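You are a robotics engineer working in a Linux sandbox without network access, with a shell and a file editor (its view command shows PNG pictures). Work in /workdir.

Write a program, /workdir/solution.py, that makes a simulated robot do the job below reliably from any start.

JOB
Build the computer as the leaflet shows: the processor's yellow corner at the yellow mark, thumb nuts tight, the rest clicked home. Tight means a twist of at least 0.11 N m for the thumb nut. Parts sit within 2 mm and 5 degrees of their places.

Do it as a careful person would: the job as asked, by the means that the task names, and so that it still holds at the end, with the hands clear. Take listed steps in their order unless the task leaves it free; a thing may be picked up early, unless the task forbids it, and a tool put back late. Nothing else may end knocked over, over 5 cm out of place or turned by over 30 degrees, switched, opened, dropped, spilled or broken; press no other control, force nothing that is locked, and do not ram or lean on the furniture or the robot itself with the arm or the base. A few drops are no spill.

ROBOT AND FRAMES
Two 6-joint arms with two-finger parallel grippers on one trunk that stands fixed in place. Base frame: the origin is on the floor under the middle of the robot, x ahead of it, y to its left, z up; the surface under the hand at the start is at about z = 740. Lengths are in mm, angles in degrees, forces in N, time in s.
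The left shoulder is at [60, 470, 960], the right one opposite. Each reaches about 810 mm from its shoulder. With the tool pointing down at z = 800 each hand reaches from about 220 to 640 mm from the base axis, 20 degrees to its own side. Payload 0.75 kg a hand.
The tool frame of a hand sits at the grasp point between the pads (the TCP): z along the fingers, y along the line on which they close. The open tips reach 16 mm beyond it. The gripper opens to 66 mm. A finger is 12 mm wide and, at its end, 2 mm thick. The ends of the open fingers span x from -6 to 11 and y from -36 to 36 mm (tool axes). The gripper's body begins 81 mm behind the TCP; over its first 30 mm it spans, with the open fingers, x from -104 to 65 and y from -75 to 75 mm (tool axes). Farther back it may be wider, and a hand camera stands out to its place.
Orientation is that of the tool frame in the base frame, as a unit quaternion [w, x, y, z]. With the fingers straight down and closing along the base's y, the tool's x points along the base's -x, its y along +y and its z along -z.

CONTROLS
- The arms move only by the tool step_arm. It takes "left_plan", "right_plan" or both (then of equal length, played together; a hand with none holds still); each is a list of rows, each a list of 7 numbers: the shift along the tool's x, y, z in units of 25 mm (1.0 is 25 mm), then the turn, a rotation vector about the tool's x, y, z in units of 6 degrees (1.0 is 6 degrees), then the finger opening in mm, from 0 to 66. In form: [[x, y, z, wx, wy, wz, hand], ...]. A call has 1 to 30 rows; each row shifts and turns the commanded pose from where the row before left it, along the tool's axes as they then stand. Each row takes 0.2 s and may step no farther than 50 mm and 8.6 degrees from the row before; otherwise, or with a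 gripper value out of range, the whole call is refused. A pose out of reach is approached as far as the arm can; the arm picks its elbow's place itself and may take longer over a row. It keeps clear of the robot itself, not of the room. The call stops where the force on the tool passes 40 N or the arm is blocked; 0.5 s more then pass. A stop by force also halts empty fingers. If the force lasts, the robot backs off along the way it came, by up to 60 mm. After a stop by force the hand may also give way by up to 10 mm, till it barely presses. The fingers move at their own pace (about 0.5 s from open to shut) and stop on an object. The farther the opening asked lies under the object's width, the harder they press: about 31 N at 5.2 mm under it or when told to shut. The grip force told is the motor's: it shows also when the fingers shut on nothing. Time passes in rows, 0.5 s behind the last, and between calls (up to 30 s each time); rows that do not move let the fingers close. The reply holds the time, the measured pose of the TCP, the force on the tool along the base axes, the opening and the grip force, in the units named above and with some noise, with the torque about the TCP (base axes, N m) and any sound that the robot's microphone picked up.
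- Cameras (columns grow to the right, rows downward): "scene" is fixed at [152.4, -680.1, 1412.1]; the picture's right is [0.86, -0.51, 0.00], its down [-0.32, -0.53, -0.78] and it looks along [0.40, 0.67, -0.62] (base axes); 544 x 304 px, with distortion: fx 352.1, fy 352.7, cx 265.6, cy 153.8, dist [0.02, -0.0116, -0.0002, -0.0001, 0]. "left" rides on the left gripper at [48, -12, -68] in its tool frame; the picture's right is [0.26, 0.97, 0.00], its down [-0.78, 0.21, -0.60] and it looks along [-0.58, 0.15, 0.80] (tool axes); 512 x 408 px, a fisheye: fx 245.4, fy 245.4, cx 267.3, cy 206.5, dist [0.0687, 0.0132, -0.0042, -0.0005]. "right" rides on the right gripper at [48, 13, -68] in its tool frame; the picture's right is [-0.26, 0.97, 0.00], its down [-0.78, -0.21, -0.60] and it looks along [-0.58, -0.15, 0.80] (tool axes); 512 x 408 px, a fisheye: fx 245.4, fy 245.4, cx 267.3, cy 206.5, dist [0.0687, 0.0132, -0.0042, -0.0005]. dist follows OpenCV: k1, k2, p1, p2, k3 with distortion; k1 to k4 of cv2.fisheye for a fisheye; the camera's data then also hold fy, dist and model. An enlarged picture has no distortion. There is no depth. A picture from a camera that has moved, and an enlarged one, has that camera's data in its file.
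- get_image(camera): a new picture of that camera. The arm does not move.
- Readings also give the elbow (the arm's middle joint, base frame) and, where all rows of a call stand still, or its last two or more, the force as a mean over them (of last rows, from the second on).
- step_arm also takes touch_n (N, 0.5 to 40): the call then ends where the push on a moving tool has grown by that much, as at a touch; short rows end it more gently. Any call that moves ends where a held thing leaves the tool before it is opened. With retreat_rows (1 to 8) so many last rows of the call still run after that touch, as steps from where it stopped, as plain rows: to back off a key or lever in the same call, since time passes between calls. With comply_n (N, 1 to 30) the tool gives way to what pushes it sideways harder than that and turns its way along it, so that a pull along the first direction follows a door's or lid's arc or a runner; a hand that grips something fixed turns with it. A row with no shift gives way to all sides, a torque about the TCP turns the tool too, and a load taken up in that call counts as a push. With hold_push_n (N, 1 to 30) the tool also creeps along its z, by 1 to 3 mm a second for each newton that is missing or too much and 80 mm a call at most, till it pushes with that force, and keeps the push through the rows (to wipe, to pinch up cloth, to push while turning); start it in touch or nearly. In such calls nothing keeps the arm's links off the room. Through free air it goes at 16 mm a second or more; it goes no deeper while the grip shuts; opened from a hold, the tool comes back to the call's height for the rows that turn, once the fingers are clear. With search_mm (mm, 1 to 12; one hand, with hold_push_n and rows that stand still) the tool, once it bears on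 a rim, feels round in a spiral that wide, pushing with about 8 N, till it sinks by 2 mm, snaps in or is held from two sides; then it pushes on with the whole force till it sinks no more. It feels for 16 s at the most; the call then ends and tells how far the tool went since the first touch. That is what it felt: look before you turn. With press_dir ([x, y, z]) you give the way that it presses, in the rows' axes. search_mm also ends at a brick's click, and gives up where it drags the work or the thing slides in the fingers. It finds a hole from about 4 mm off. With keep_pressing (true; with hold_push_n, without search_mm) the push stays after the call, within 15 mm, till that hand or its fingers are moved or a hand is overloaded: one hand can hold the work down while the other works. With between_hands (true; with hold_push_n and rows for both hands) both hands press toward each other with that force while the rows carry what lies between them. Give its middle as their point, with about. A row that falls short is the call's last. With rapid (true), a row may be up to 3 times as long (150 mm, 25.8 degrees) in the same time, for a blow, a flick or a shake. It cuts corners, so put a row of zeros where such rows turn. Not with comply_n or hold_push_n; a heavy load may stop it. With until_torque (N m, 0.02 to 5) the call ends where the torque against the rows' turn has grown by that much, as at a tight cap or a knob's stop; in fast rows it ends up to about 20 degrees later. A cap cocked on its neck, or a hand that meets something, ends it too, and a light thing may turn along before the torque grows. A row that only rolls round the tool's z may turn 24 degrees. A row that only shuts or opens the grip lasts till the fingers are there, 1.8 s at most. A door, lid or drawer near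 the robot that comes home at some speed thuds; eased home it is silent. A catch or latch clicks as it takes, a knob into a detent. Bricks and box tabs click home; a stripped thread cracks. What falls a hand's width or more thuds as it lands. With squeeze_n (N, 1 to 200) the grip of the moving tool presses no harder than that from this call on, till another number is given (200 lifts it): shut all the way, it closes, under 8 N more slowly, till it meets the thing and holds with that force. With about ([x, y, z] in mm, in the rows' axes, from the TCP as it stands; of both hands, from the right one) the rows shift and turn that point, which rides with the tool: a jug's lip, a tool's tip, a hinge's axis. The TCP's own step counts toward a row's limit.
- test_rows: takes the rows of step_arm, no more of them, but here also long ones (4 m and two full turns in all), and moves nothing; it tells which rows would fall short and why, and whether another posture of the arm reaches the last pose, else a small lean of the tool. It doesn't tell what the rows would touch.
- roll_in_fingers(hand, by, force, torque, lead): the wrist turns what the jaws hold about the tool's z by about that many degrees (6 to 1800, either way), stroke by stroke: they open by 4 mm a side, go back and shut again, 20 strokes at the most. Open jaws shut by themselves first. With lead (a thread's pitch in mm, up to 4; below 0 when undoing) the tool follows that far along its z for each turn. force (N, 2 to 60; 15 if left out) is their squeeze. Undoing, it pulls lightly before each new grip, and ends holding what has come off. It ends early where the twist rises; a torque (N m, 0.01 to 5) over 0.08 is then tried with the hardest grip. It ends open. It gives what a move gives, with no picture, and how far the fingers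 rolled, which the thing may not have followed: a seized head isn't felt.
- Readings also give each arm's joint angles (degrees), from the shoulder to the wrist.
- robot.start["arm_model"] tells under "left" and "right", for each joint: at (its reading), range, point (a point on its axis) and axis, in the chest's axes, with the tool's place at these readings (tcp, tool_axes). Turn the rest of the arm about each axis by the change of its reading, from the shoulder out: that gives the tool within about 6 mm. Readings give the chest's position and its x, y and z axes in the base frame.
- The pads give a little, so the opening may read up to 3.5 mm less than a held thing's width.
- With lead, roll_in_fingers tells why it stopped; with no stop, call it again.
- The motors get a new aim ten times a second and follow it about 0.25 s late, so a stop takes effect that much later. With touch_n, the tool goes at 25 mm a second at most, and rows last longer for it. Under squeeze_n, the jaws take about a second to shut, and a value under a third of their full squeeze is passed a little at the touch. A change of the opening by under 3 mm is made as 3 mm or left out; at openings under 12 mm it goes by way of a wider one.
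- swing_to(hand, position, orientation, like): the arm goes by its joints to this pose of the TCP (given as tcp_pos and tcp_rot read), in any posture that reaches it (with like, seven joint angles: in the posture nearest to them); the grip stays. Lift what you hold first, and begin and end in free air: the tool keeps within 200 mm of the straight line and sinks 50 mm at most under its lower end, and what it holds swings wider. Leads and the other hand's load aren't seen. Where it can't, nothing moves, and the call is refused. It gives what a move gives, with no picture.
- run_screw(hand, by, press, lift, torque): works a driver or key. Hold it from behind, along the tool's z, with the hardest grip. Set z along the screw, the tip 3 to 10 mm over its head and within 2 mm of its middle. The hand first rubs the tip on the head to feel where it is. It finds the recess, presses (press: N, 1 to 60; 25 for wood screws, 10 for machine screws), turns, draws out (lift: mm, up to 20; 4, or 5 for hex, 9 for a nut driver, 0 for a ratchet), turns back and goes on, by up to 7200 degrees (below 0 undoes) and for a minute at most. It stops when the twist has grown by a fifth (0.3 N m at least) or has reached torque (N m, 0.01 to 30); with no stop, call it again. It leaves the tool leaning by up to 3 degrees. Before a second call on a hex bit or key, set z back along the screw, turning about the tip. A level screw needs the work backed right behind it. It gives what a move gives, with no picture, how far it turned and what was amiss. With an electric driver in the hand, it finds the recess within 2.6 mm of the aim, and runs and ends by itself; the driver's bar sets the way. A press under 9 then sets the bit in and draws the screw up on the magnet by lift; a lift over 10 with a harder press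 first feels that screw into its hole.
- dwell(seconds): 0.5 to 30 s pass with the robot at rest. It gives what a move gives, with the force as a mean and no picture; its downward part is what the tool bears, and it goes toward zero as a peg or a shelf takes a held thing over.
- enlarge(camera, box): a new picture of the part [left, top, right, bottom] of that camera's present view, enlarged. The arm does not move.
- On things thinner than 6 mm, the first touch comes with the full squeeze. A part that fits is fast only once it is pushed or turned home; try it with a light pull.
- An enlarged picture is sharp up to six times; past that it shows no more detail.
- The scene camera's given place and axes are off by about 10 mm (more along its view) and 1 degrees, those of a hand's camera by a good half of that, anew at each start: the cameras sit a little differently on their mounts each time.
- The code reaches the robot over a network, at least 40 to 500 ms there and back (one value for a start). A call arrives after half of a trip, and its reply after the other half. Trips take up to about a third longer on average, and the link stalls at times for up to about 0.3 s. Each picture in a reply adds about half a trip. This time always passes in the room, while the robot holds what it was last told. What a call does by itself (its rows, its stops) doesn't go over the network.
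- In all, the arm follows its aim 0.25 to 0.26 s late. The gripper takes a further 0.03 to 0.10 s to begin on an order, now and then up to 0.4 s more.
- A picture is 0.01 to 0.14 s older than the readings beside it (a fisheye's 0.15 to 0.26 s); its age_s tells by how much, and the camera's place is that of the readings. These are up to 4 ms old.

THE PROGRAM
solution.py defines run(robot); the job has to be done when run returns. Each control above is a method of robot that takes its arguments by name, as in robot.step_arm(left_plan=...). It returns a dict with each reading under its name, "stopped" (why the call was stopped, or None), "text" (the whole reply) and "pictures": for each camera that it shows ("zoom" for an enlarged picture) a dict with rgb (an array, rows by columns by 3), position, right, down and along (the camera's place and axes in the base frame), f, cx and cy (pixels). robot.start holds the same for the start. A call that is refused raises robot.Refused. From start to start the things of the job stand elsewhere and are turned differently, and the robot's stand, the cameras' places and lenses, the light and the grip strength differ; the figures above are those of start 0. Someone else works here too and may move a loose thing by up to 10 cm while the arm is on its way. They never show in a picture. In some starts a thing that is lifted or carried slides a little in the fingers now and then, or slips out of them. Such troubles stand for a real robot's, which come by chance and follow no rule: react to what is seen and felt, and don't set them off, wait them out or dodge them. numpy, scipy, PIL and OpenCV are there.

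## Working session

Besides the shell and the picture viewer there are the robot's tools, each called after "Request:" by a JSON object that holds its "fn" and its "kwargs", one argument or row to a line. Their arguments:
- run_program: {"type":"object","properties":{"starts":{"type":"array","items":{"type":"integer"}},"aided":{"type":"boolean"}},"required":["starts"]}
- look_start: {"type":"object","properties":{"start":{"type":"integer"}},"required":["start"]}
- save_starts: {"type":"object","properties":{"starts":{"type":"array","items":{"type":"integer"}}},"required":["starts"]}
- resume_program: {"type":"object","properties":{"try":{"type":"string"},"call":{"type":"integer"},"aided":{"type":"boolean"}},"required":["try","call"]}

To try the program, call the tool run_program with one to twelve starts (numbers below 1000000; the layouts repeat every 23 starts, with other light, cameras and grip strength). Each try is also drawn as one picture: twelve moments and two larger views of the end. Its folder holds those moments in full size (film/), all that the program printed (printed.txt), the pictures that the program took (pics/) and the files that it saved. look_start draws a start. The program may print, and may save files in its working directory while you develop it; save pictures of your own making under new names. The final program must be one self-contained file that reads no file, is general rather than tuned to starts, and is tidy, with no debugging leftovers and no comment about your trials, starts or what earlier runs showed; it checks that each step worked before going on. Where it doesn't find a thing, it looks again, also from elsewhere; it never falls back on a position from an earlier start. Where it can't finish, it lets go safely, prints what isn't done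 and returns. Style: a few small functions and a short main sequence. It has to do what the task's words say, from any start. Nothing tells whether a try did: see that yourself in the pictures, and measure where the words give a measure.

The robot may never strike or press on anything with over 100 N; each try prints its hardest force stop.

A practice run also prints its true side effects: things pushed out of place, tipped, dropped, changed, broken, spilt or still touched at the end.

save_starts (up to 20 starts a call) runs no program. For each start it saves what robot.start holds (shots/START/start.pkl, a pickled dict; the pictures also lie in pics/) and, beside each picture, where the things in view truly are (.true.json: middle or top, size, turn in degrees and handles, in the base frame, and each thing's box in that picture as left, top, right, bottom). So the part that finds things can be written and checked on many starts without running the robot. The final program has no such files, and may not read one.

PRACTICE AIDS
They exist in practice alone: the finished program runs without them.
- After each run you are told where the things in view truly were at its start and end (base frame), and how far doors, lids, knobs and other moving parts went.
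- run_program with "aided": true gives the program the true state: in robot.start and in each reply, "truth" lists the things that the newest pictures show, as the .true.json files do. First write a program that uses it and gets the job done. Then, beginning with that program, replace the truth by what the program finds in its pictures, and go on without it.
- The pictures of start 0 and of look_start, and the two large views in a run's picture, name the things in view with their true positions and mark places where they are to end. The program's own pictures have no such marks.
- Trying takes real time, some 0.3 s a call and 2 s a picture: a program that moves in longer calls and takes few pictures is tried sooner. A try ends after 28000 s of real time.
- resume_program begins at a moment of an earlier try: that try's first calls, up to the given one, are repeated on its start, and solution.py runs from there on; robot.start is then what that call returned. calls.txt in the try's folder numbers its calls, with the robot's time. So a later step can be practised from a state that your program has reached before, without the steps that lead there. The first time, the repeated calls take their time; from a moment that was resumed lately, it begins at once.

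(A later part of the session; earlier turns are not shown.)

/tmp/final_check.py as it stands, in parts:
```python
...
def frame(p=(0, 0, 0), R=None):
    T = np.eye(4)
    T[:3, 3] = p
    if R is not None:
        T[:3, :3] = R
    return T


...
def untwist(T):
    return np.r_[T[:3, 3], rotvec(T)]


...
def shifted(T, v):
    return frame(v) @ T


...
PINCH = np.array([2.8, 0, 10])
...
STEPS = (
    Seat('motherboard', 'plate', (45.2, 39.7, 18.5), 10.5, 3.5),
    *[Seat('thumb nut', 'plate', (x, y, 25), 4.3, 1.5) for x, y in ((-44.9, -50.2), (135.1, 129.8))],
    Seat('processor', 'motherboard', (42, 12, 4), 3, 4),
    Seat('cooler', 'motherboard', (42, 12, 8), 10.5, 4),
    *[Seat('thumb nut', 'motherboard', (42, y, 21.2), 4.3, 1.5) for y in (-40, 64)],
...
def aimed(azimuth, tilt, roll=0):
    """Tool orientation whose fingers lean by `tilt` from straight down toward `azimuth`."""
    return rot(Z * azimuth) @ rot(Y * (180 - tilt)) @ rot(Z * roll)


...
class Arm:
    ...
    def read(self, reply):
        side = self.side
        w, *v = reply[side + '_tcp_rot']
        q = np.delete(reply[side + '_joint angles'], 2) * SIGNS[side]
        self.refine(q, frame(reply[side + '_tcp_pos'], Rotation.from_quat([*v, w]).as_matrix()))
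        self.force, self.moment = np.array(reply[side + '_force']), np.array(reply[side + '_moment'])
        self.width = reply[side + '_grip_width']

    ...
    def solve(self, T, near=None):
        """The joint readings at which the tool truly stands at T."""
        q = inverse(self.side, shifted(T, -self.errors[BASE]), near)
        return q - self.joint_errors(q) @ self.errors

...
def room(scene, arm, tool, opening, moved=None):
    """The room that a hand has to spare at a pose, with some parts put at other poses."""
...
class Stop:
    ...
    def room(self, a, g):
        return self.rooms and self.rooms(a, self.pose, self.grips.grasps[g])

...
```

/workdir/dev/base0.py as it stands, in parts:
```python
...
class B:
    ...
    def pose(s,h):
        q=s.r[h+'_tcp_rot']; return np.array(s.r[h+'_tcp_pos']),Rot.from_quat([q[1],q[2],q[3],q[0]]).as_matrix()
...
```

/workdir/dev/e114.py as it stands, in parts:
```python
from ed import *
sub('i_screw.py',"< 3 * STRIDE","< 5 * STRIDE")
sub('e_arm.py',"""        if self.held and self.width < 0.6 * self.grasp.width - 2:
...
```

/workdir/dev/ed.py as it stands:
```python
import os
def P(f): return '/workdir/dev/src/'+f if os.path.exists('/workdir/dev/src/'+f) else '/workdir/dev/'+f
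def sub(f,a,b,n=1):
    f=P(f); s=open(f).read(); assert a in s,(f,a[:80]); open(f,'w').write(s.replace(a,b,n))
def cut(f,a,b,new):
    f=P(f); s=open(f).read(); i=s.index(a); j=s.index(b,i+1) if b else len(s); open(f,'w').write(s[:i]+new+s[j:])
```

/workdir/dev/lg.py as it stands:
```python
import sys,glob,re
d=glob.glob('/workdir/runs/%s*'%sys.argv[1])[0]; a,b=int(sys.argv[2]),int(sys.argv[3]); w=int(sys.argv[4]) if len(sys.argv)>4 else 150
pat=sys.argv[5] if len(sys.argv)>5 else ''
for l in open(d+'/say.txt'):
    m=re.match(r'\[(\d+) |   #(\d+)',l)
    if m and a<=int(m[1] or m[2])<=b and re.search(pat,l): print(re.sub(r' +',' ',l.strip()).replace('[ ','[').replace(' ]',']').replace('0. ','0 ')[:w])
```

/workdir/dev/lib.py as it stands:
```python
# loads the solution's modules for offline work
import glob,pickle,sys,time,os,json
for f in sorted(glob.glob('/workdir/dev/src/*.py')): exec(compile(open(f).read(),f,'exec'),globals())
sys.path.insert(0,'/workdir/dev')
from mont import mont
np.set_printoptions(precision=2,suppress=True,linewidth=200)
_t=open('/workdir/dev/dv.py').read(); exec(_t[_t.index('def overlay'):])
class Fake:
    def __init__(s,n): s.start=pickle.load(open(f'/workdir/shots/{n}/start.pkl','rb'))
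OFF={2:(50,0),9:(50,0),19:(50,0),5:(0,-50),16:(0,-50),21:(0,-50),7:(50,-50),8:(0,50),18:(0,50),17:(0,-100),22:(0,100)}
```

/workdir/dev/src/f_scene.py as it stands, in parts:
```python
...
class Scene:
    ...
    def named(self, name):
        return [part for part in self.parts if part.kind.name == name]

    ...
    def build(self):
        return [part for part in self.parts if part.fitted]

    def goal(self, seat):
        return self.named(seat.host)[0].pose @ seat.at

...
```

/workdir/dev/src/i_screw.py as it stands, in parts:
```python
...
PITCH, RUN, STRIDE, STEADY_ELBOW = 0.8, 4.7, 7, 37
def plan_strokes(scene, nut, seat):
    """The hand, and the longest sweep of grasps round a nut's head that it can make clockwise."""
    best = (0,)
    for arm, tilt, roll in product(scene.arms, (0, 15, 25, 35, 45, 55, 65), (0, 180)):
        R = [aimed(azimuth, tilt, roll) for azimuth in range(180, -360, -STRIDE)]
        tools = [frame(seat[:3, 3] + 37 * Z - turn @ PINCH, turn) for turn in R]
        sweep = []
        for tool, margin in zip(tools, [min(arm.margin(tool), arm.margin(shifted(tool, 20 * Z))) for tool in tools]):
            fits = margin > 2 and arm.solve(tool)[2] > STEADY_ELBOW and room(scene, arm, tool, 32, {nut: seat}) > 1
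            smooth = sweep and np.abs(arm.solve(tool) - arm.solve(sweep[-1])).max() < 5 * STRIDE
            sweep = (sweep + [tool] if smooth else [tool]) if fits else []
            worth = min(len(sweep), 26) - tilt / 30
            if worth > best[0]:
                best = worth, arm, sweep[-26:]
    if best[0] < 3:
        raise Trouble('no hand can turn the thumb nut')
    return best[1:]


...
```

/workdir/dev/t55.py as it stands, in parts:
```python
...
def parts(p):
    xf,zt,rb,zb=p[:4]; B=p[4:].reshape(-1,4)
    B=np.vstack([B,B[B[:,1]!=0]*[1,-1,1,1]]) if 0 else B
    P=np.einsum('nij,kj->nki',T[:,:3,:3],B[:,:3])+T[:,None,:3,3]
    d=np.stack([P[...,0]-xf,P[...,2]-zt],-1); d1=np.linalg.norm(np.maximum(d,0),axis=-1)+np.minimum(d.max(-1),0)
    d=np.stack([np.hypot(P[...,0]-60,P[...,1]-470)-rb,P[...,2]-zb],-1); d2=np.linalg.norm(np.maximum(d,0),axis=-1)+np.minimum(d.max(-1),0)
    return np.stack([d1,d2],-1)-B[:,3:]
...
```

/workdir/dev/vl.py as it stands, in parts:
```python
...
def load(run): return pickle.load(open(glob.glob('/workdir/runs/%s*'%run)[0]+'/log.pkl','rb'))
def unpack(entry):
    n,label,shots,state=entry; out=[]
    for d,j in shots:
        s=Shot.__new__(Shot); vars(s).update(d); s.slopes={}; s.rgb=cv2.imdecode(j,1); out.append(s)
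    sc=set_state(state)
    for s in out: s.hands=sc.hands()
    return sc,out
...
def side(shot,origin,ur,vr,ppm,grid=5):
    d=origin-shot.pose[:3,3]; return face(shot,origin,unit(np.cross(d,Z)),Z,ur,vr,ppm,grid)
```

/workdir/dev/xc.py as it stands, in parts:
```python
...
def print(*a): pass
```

```bash
cd /workdir/runs; for d in 04[4-9]_* 05*_* 063_*; do n=${d##*start}; grep -h "\] strokes" $d/say.txt 2>/dev/null | awk -v d=$d -v L=$((n%23)) '{ if ($5<80) print d, "L"L, $1,$4,$5,$6,$7}'; done; grep -h DRAG 063_start500/say.txt; for d in 04[4-9]_* 05*_*; do n=${d##*start}; [ $((n%23)) = 17 ] && echo $d && grep -h "DRAG\|\] strokes" $d/say.txt; done
```

```text
045_start216 L9 [1754 left 70 45.0 4.7
045_start226 L19 [747 left 56 45.0 4.7
049_start306 L7 [886 right 70 45.0 4.7
049_start316 L17 [764 right 56 45.0 4.7
055_start431 L17 [543 right 56 45.0 4.7
055_start431 L17 [752 right 63 45.0 1.33
056_start431 L17 [549 right 63 45.0 4.7
059_start467 L7 [584 left 70 45.0 2.4
059_start479 L19 [702 left 77 45.0 4.7
063_start490 L7 [968 right 77 45.0 4.7
063_start500 L17 [493 right 42 45.0 4.7
063_start513 L7 [902 right 77 45.0 4.7
[234 414s] DRAG 21.67 6.44 0.58 [-20. -24.   0.] -6.0 1 [ 65.5 -93.   24. ]
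049_start316
[480 830s] DRAG 21.66 6.19 0.63 [-20. -24.   0.] 0.0 1 [ -29.8 -110.6   20. ]
[621 1034s] strokes right 182 0.0 4.7
[764 1406s] strokes right 56 45.0 4.7
[1224 2279s] strokes right 161 35.0 4.7
[1435 2745s] strokes right 105 45.0 4.7
055_start431
[233 500s] DRAG 21.79 6.39 0.66 [-20. -24.   0.] 0.0 1 [ -29.8 -110.6   20. ]
[340 731s] strokes right 182 0.0 4.7
[543 1239s] strokes right 56 45.0 4.7
[752 1768s] strokes right 63 45.0 1.33
[1113 2514s] strokes right 161 25.0 4.7
[1259 2972s] strokes right 112 45.0 4.7
056_start431
[210 445s] DRAG 21.8 6.25 0.87 [-16. -34.   0.] 0.0 1 [ -29.8 -110.6   20. ]
[354 732s] strokes right 182 0.0 4.7
[549 1275s] strokes right 63 45.0 4.7
[1057 2388s] strokes right 161 15.0 4.7
[1349 3037s] strokes right 119 45.0 4.7
```

```bash
cd /workdir/dev; cat > t110.py <<'E'
__name__='x'; exec(open('/workdir/dev/vl.py').read())
L=load('063_start500')
e=[e for e in L if e[0]<=493][-1]; sc,shots=unpack(e)
seat=STEPS[2]
nut=min((p for p in sc.named('thumb nut') if not p.fitted),key=lambda p:np.linalg.norm(p.pose[:3,3]-sc.goal(seat)[:3,3]))
print(untwist(sc.parts[0].pose), sc.goal(seat)[:3,3])
def sweeps(scene,nut,seat,elbow,tilts):
    out={}
    for arm, tilt, roll in product(scene.arms, tilts, (0, 180)):
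        R = [aimed(azimuth, tilt, roll) for azimuth in range(180, -360, -STRIDE)]
        tools = [frame(seat[:3, 3] + 37 * Z - turn @ PINCH, turn) for turn in R]
        sweep = []; best=0
        for tool, margin in zip(tools, [min(arm.margin(tool), arm.margin(shifted(tool, 20 * Z))) for tool in tools]):
            fits = margin > 2 and arm.solve(tool)[2] > elbow and room(scene, arm, tool, 32, {nut: seat}) > 1
            smooth = sweep and np.abs(arm.solve(tool) - arm.solve(sweep[-1])).max() < 5 * STRIDE
            sweep = (sweep + [tool] if smooth else [tool]) if fits else []
            best=max(best,len(sweep))
        k=(arm.side[0],tilt); out[k]=max(out.get(k,0),best)
    return ' '.join('%s%d:%d'%(*k,v) for k,v in out.items() if v)
p0=[p.pose for p in sc.build()]
for dx,dy in ((0,0),(6,4),(12,8),(-6,-4),(-12,-8)):
    for p,T in zip(sc.build(),p0): p.pose=shifted(T,np.array([dx,dy,0.]))
    bottom=shifted(sc.goal(seat),-RUN*Z)
    for elbow in (37,0): print(dx,dy,elbow,sweeps(sc,nut,bottom,elbow,range(25,66,5)))
E
python t110.py
```

```text
[-19.95 -15.66  -0.     0.     0.    -6.14] [128.25  98.95  25.  ]
0 0 37 l55:4 l60:1 l65:1 r40:1 r45:6 r50:8 r55:4 r60:3 r65:4
0 0 0 l55:4 l60:1 l65:1 r40:3 r45:6 r50:8 r55:4 r60:3 r65:4
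6 4 37 l55:2 l60:1 l65:1 r45:4 r50:6 r55:4 r60:3 r65:3
6 4 0 l55:2 l60:1 l65:1 r45:4 r50:6 r55:4 r60:3 r65:3
12 8 37 l55:2 l60:1 l65:1 r45:1 r50:5 r55:3 r60:3 r65:3
12 8 0 l55:2 l60:1 l65:1 r45:1 r50:5 r55:3 r60:3 r65:3
-6 -4 37 l50:1 l55:4 l60:2 l65:1 r40:4 r45:8 r50:9 r55:4 r60:4 r65:4
-6 -4 0 l50:1 l55:4 l60:2 l65:1 r40:6 r45:8 r50:9 r55:4 r60:4 r65:4
-12 -8 37 l50:2 l55:4 l60:1 l65:1 r35:1 r40:7 r45:9 r50:10 r55:5 r60:4 r65:5
-12 -8 0 l50:2 l55:4 l60:1 l65:1 r35:4 r40:8 r45:9 r50:10 r55:5 r60:4 r65:5
```

```bash
cd /workdir/dev; python - <<'E'
from ed import *
sub('i_screw.py',"    best = (0,)\n","    best = 0, None, []\n")
sub('i_screw.py',"(0, 15, 25, 35, 45, 55, 65)","(0, 15, 25, 35, 45, 50, 55, 65)")
sub('i_screw.py',"worth = min(len(sweep), 26) - tilt / 30","worth = min(len(sweep), 26) * (1 if tilt < 50 else 0.85) - tilt / 30")
sub('i_screw.py',"    if best[0] < 3:\n","    if len(best[2]) < 3:\n")
E
cat src/i_screw.py | sed -n 1,30p; cat src/f_search.py | sed -n 1,125p
```

```text
# ---------------------------------------------------------------- thumb nuts

PITCH, RUN, STRIDE, STEADY_ELBOW = 0.8, 4.7, 7, 37


def plan_strokes(scene, nut, seat):
    """The hand, and the longest sweep of grasps round a nut's head that it can make clockwise."""
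    best = 0, None, []
    for arm, tilt, roll in product(scene.arms, (0, 15, 25, 35, 45, 50, 55, 65), (0, 180)):
        R = [aimed(azimuth, tilt, roll) for azimuth in range(180, -360, -STRIDE)]
        tools = [frame(seat[:3, 3] + 37 * Z - turn @ PINCH, turn) for turn in R]
        sweep = []
        for tool, margin in zip(tools, [min(arm.margin(tool), arm.margin(shifted(tool, 20 * Z))) for tool in tools]):
            fits = margin > 2 and arm.solve(tool)[2] > STEADY_ELBOW and room(scene, arm, tool, 32, {nut: seat}) > 1
            smooth = sweep and np.abs(arm.solve(tool) - arm.solve(sweep[-1])).max() < 5 * STRIDE
            sweep = (sweep + [tool] if smooth else [tool]) if fits else []
            worth = min(len(sweep), 26) * (1 if tilt < 50 else 0.85) - tilt / 30
            if worth > best[0]:
                best = worth, arm, sweep[-26:]
    if len(best[2]) < 3:
        raise Trouble('no hand can turn the thumb nut')
    return best[1:]


def stroke(arm, sweep, careful):
    """Go back round a nut with open fingers and turn it through a sweep; tells the twist, or None if they slip on it."""
    now = np.argmin([np.linalg.norm(gap(tool, arm.tool)[3:]) for tool in sweep])
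    back = [arm.solve(tool) for tool in sweep[now::-1]]


# ---------------------------------------------------------------- finding loose parts by their colours

RESTS = rot(np.array([0 * X, 0 * X, 90 * X, -90 * X, 90 * Y, -90 * Y, 180 * X]))
TUMBLES, GROUND = Rotation.create_group('O').as_matrix(), Shape(BENCH.solids[:2])
CELL, CORNER, TABLE = 3, np.array([-222, -450]), np.array([(-214, -414), (176, 414)])
ABSENT = -0.15


def likeness(seen, meant):
    """How much tones look like those that are meant, from 0 to 1; hue matters most, then its depth, least the shade."""
    shade = (seen - meant).mean(-1, keepdims=True)
    off, tint = seen - meant - shade, meant - meant.mean(-1, keepdims=True)
    depth, along = np.linalg.norm(tint, axis=-1), (off * unit(tint)).sum(-1)
    across = (off ** 2).sum(-1) - along ** 2
    return np.nan_to_num(np.exp(-(along / (0.16 + 0.4 * depth)) ** 2 - across / (0.16 + 0.2 * depth) ** 2 - shade[..., 0] ** 2))


class Evidence:
    """How much more each spot of a shot looks like each colour of a kind of part than like the known things."""

    def __init__(self, shot, kind, things):
        self.shot, self.kind, self.step = shot, kind, 3
        rgb = cv2.blur(shot.rgb, (3, 3))[1::3, 1::3].astype(np.float32)
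        pixels = np.dstack(np.indices(rgb.shape[:2])[::-1]) * 3.0 + 1
        depth, index, _, colour = cast(things + shot.hands, shot.pose[:3, 3], shot.rays(pixels.reshape(-1, 2)))
        self.depth, colour = np.where(shot.inside(pixels), depth.reshape(rgb.shape[:2]), 0), colour.reshape(rgb.shape)
        plain = (index.reshape(rgb.shape[:2]) < len(things)) & (colour.max(-1) > 60) & (self.depth > 0)
        tones = tone(rgb * (np.median(colour[plain] / (rgb[plain] + 1), axis=0) if plain.sum() > 300 else 1))
        colour[np.isnan(colour[..., 0])] = WOOD
        usual = np.max([likeness(tones, np.roll(tone(colour), d, (0, 1))) for d in ((0, 0), (0, 1), (1, 0), (0, -1), (-1, 0))], 0)
        like = np.array([likeness(tones, tone(c)) for c in kind.palette])
        self.maps = 0.7 * like + 0.3 * like.max(0) - np.maximum(usual, 0.3)

    def spots(self, points):
        """Row and column of some points, and whether they are in plain view."""
        pixels = self.shot.project(points)
        column, row = np.moveaxis(np.clip(pixels // 3, 0, np.array(self.depth.shape[::-1]) - 1).astype(int), -1, 0)
        far = np.linalg.norm(points - self.shot.pose[:3, 3], axis=-1)
        return row, column, self.shot.inside(pixels) & (far < self.depth[row, column] + 8)

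    def weigh(self, poses, detail=0):
        """For each pose: the evidence under the part's outline, and that outline's area, as shares of its surface.

        With more `detail`, up to 1, its small patches of colour count as much as the large ones.
        """
        points, normals, colours = self.kind.dots
        shares = np.bincount(colours)[colours] ** -float(detail)
        eyes = np.einsum('nji,nj->ni', poses[:, :3, :3], self.shot.pose[:3, 3] - poses[:, :3, 3])
        facing = np.maximum((unit(eyes[:, None] - points) * normals).sum(-1), 0) * shares / shares.sum()
        row, column, seen = self.spots(points @ poses[:, :3, :3].swapaxes(1, 2) + poses[:, None, :3, 3])
        return np.array([(facing * seen * self.maps[colours, row, column]).sum(1), (facing * seen).sum(1)])


def presence(views, pose, detail=0):
    """The mean evidence for a part at a pose: clearly above zero if it is there."""
    evidence, area = sum((view.weigh(pose[None], detail)[:, 0] for view in views), np.zeros(2))
    return evidence / (area + 0.03)


def relief(things):
    """The height of the known things over a grid."""
    grid = np.moveaxis(np.indices((140, 301)), 0, -1) * CELL + CORNER
    eye = np.array([0, 0, 9000.0])
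    rays = unit(np.c_[grid.reshape(-1, 2), np.zeros(grid.size // 2)] - eye)
    height = np.nan_to_num(eye[2] + rays[:, 2] * cast(things, eye, rays)[0], neginf=-8)
    return np.dstack([grid, height.reshape(grid.shape[:2])])


def rested(kind, ground, places, turns):
    """Poses with the part's middle over some places, let down till they touch; and how far each stands off the ground."""
    points = (kind.hull - kind.shape.middle) @ turns.swapaxes(1, 2)
    cells = np.clip(((points[..., :2] + places[:, None] - CORNER) / CELL).round(), 0, np.array(ground.shape[:2]) - 1).astype(int)
    above = points[..., 2] - ground[cells[..., 0], cells[..., 1], 2]
    poses = np.tile(np.eye(4), (len(turns), 1, 1))
    poses[:, :3, :3], poses[:, :3, 3] = turns, np.c_[places, -above.min(1)] - turns @ kind.shape.middle
    return poses, above.mean(1) - above.min(1)


def blobs(views, kind, ground):
    """The places where the shots agree best that there is something of a part's colours."""
    total = np.zeros(ground.shape[:2], np.float32)
    for view, height in product(views, (0.5, 1)):
        row, column, seen = view.spots(ground + height * min(kind.shape.middle * 2 - 2 * kind.shape.low.min(0)) * Z)
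        total += seen * np.maximum(view.maps.max(0)[row, column], -0.15)
    total = cv2.GaussianBlur(total, (0, 0), kind.shape.radius / 4 / CELL)
    total *= ((ground[..., :2] > TABLE[0]) & (ground[..., :2] < TABLE[1])).all(-1)
    peaks = (total == cv2.dilate(total, np.ones((9, 9)))) & (total > max(0.03, 0.3 * total.max()))
    return ground[peaks][np.argsort(-total[peaks])[:4], :2]


def search(views, kind, ground, place):
    """The resting pose near a place that explains the shots best."""
    rng, count = np.random.default_rng(0), 1500
    places = place + rng.normal(size=(count, 2)) * kind.shape.radius / 4
    turns = rot(rng.uniform(-1, 1, (count, 3)) ** [3, 3, 1] * [35, 35, 180]) @ RESTS[rng.integers(len(RESTS), size=count)]
    for size in (1, 1, 1, 0.6, 0.6, 0.4, 0.25, 0.15, 0):
        places = np.clip(places, *TABLE)
        poses, height = rested(kind, ground, places, turns)
        evidence, area = sum(view.weigh(poses) for view in views)
        score = evidence - area.mean() * (0.012 * height - 0.01 * turns[:, 2, 2])
        best = np.argsort(-score)[:30 if size > 0.5 else 8]
        parents = np.r_[best, rng.choice(best, 300)]
        scatter = size * rng.normal(size=(len(parents), 5)) * (np.arange(len(parents)) >= len(best))[:, None]
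        places, turns = places[parents] + 3 * scatter[:, :2], rot(scatter[:, 2:] * [7, 7, 10]) @ turns[parents]
    return score[best[0]], poses[best[0]]


def spot(scene, part, shots, anywhere=True):
    """Look for a part in some shots, first where it is thought to be; tells whether it shows."""
    things = [thing for thing in scene.things() if thing is not part]
    views = [Evidence(shot, part.kind, things) for shot in shots]
    say('spot', part.kind.name, part.seen and presence(views, part.pose))
    if part.seen and presence(views, part.pose) > ABSENT:
        return True
    part.sure = False
    if anywhere:
        ground = relief(things)
        found = [search(views, part.kind, ground, place) for place in blobs(views, part.kind, ground)]
        pose = max(found, key=lambda option: option[0])[1] if found else part.pose
        if found and presence(views, pose) > 0.02:
            part.pose, part.seen = pose, True
            part.level()
            say('found', presence(views, pose), part.middle, part.pose[:3, 2])
```

```bash
cd /workdir/dev; python lg.py 063_start491 715 790 200 | grep -v locate | head -40; python lg.py 063_start504 205 260 200 | grep -v locate | head -40;  python lg.py 063_start490 1110 1180 200 | grep -v locate | head -40
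```

```text
[716 1519s] spot thumb nut -0.08
[716 1519s] reconsider [1.02 1. 0.41 -0.05 -0.39 -0.37] [0.09 0.09 -0.1 -0.99 0.99 -0.11]
[716 1519s] reconsider [1.02 1. 0.39] [0.09 0.09 -0.09]
[716 1519s] study 0.75 [-198.71 19.75 1.09] [0.23 -0.97 0.09] -76.35
[716 1519s] INSTALL thumb nut right 1.98 [-9.04 -2.42 40.79 -13.08 99.36 10.98] 80.0 7.620055591583366
[716 1519s] travel left None 76.52 76.52 143.59
[720 1536s] build 0.59 [0.05 -0.05 -0.87 0.04 0.06 0.21] [-1.07 1.92 0 0 0 1.58]
[723 1538s] gape 11.0
[723 1538s] travel right None 231.97 56.91 56.91
[728 1547s] pick look 0.71 [-0.58 -1.71 -0.24 0.41 0.2 -0.31]
[728 1547s] spot thumb nut 0.21
[732 1552s] pick look 0.71 [0.03 -0.22 -0.38 0.16 0.1 0.08]
[741 1562s] at grasp [-5.08 3.27 0.89 -0.33 -0.22 -0.42]
[741 1562s] TROUBLE something is in the way of the fingers
[744 1566s] travel right None 46.57 61.57 182.7
[749 1575s] build 0.73 [-0.79 -0.32 -0.36 -0.01 -0.01 -0.31] [-1.81 1.96 0 0 0 1.27]
[751 1577s] build 0.74 [-0.01 0.02 -0.24 -0.01 -0.02 -0.08] [-1.8 2.08 0 0 0 1.19]
[751 1577s] travel left None 139.61 75.68 75.68
[756 1583s] spot thumb nut 0.24
[756 1583s] study 0.84 [-199.2 18.78 -0.3] [0.22 -0.97 0.11] -76.93
[756 1583s] travel right None 182.89 74.95 74.95
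[761 1591s] spot thumb nut 0.27
[761 1591s] reconsider [1.09 1.05 0.35 0.21 0.09 -0.36] [0.1 0.1 -0.08 -0.97 0.97 0.22]
[761 1591s] reconsider [1.09 1.07 0.37] [0.1 0.1 -0.1]
[761 1591s] study 0.78 [-199.24 18.56 -0.49] [0.22 -0.97 0.1] -77.06
[761 1591s] INSTALL thumb nut right 2.32 [-10.06 0 39.91 155.88 -0 90.] 60.0 10.558021510980375
[761 1591s] travel left None 76.6 76.6 247.24
[765 1609s] build 0.72 [0.16 -0.84 -0.11 0.01 -0.02 -0.01] [-1.68 1.42 0 0 0 1.19]
[768 1611s] gape 6.0
[768 1611s] travel right None 77.35 56.35 56.35
[774 1624s] pick look 0.74 [-0.1 1.88 -0.19 1.02 0.13 0.29]
[774 1624s] spot thumb nut 0.26
[778 1629s] pick look 0.74 [-0.12 0.15 0.05 0.27 0.07 0.16]
[787 1640s] at grasp [-0.57 1.01 1.66 0.24 0.22 -0.01]
[788 1641s] gripped 16.2 [0.11 0.91 0.67 0.37 0.34 0.07] [-2.3 -2.6 5.9]
[789 1643s] travel right thumb nut 30.31 135.31 107.11
[789 1643s] travel left None 245.26 230.05 230.05
[207 435s] gape 9.0
[207 435s] travel right None 230.97 56.33 56.33
[212 442s] pick look 0.79 [0.75 1.61 0.03 0.12 -0.26 0.15]
[212 442s] spot thumb nut 0.25
[216 446s] pick look 0.71 [0.08 0.02 -0.1 -0.07 -0.03 0.23]
[225 457s] at grasp [2.25 0.85 6.43 0.4 -0.33 -0.47]
[225 457s] TROUBLE something is in the way of the fingers
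[228 461s] travel left None 137.02 137.02 193.07
[232 468s] build 0.87 [0.59 -0.58 -0.44 0.03 0.17 0.01] [4.99 29.11 -0 0 0 10.23]
[234 469s] build 0.85 [-0.22 0.24 -0.67 0.06 0.16 0.01] [4.92 29.2 -0 0 0 10.22]
[234 469s] travel right None 52.93 52.93 98.07
[239 475s] spot thumb nut 0.25
[239 475s] study 0.83 [-194.8 33.29 0.88] [-0.13 -0.99 0.09] -97.52
[239 475s] travel left None 192.48 101.5 101.5
[239 475s] travel right None 96.16 96.16 231.23
[246 491s] spot thumb nut 0.25
[246 491s] reconsider [0.94 0.91 0.52 0.04 -0.19 -0.27] [0.07 0.08 -0.09 -0.97 0.23 0.97]
[246 491s] reconsider [0.91 0.9 0.5] [0.07 0.08 -0.08]
[246 491s] study 0.67 [-195.59 33.9 -0.19] [-0.13 -0.99 0.08] -97.35
[246 491s] INSTALL thumb nut right 0.9 [-7.26 0 44.75 0 120 0.] 60.0 30.31979847710442
[246 491s] travel left None 98.06 98.06 212.13
[251 512s] build 0.68 [-0.99 0.3 -0.3 -0.16 0.13 0.19] [4.14 29.48 -0 0 0 10.41]
[254 514s] gape 9.0
[254 514s] travel right None 231.24 53.85 53.85
[259 521s] pick look 0.85 [0.56 -1.88 0.26 -0.9 0.51 -0.11]
[259 521s] spot thumb nut 0.24
[1112 2357s] screwed True -0.9 True (np.float64(0.19746134896594822), np.float64(0.2377121310197623), np.float64(0.49256837111788454))
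[1112 2357s] STEP 5 True wall 2578 cpu 455
[1113 2358s] checkpoint s5
[1113 2358s] travel left None 181.06 77.91 77.91
[1113 2358s] travel right None 114.77 129.77 232.18
[1121 2370s] spot thumb nut 0.16
[1121 2370s] study 0.51 [-199.16 53.64 -0.51] [0.53 -0.84 0.11] -57.77
[1121 2370s] travel left None 78.03 78.03 99.99
[1126 2376s] spot thumb nut 0.13
[1126 2376s] reconsider [0.77 0.75 0.5 -0.05 -0.32 -0.29] [0.04 0.03 -0.08 -0.98 0.98 0.17]
[1126 2376s] reconsider [0.78 0.86 0.45] [0.03 0.1 -0.04]
[1126 2376s] study 0.56 [-200.1 52.48 -0.07] [0.48 -0.87 0.07] -61.13
[1126 2376s] RELAY inf 1.31 right [-126.24 11.64 5.3 -112.81 14.39 125.29]
[1126 2376s] gape 11.0
[1126 2376s] travel right None 234.1 54.45 54.45
[1126 2376s] travel left None 96.83 96.83 229.56
[1133 2400s] pick look 0.73 [-3.23 -0.31 0.9 0.19 -0.8 -0.87]
[1133 2400s] spot thumb nut 0.26
[1137 2404s] pick look 0.65 [-0.06 -0.44 0.02 -0.09 -0.18 0.02]
[1138 2406s] at grasp [0.03 -0.25 -0.01 -0.21 -0.06 0.1]
[1139 2407s] gripped 14.6 [1.03 1.27 0.18 0.17 -0.43 0.11] [0.1 -0.5 1.]
[1139 2407s] TROUBLE the fingers did not close as they should
[1143 2412s] travel right None 42.82 57.82 239.33
[1148 2420s] build 0.74 [-0.57 -0.51 -0.07 -0.02 -0 0.15] [-14.84 -7.71 0 0 0 19.86]
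[1150 2421s] build 0.74 [-0.14 0.25 0.3 0.01 -0.03 -0.03] [-15.01 -7.51 -0 0 0 19.82]
[1150 2421s] travel right None 242.57 103.55 103.55
[1155 2429s] spot thumb nut 0.11
[1155 2429s] study 0.76 [-201.66 52.43 1.4] [0.48 -0.87 -0.01] 118.97
[1155 2429s] travel right None 100.19 84.14 84.14
[1160 2436s] spot thumb nut 0.28
[1160 2436s] reconsider [0.85 0.85 0.38 0.23 -0.06 -0.41] [0.09 0.09 -0.01 -0.99 0.99 0.17]
[1160 2436s] reconsider [0.86 0.84 0.39] [0.09 0.09 -0.09]
[1160 2436s] study 0.57 [-202.2 52.71 2.99] [0.46 -0.88 0.09] -62.33
[1160 2436s] INSTALL thumb nut right 1.11 [-9.14 -2.45 41.83 -156.29 -20.58 -72.88] 50.0 7.874114056717211
[1160 2436s] travel left None 229.94 224.71 224.71
[1164 2451s] build 0.63 [-0.3 -0.57 -0.68 0.01 0.04 -0.03] [-15.25 -7.81 -0 0 0 19.82]
[1167 2453s] gape 11.0
[1167 2453s] travel right None 84.47 74.01 59.01
[1172 2462s] pick look 0.65 [-0.09 -1.27 -1.51 0.25 0.22 0.07]
[1172 2462s] spot thumb nut 0.26
```

```bash
cd /workdir/dev; python final.py; rm -rf src_bak_064; cp -r src src_bak_064; cp /workdir/solution.py final_064.py; python -c "import ast;ast.parse(open('/workdir/solution.py').read())"; grep -n "say\|snap(" /workdir/solution.py | head
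```

```text
unused globals set()
unused methods []
unused attrs set()
unused in find_build {'azimuth'}
2412 lines; longest 139
```

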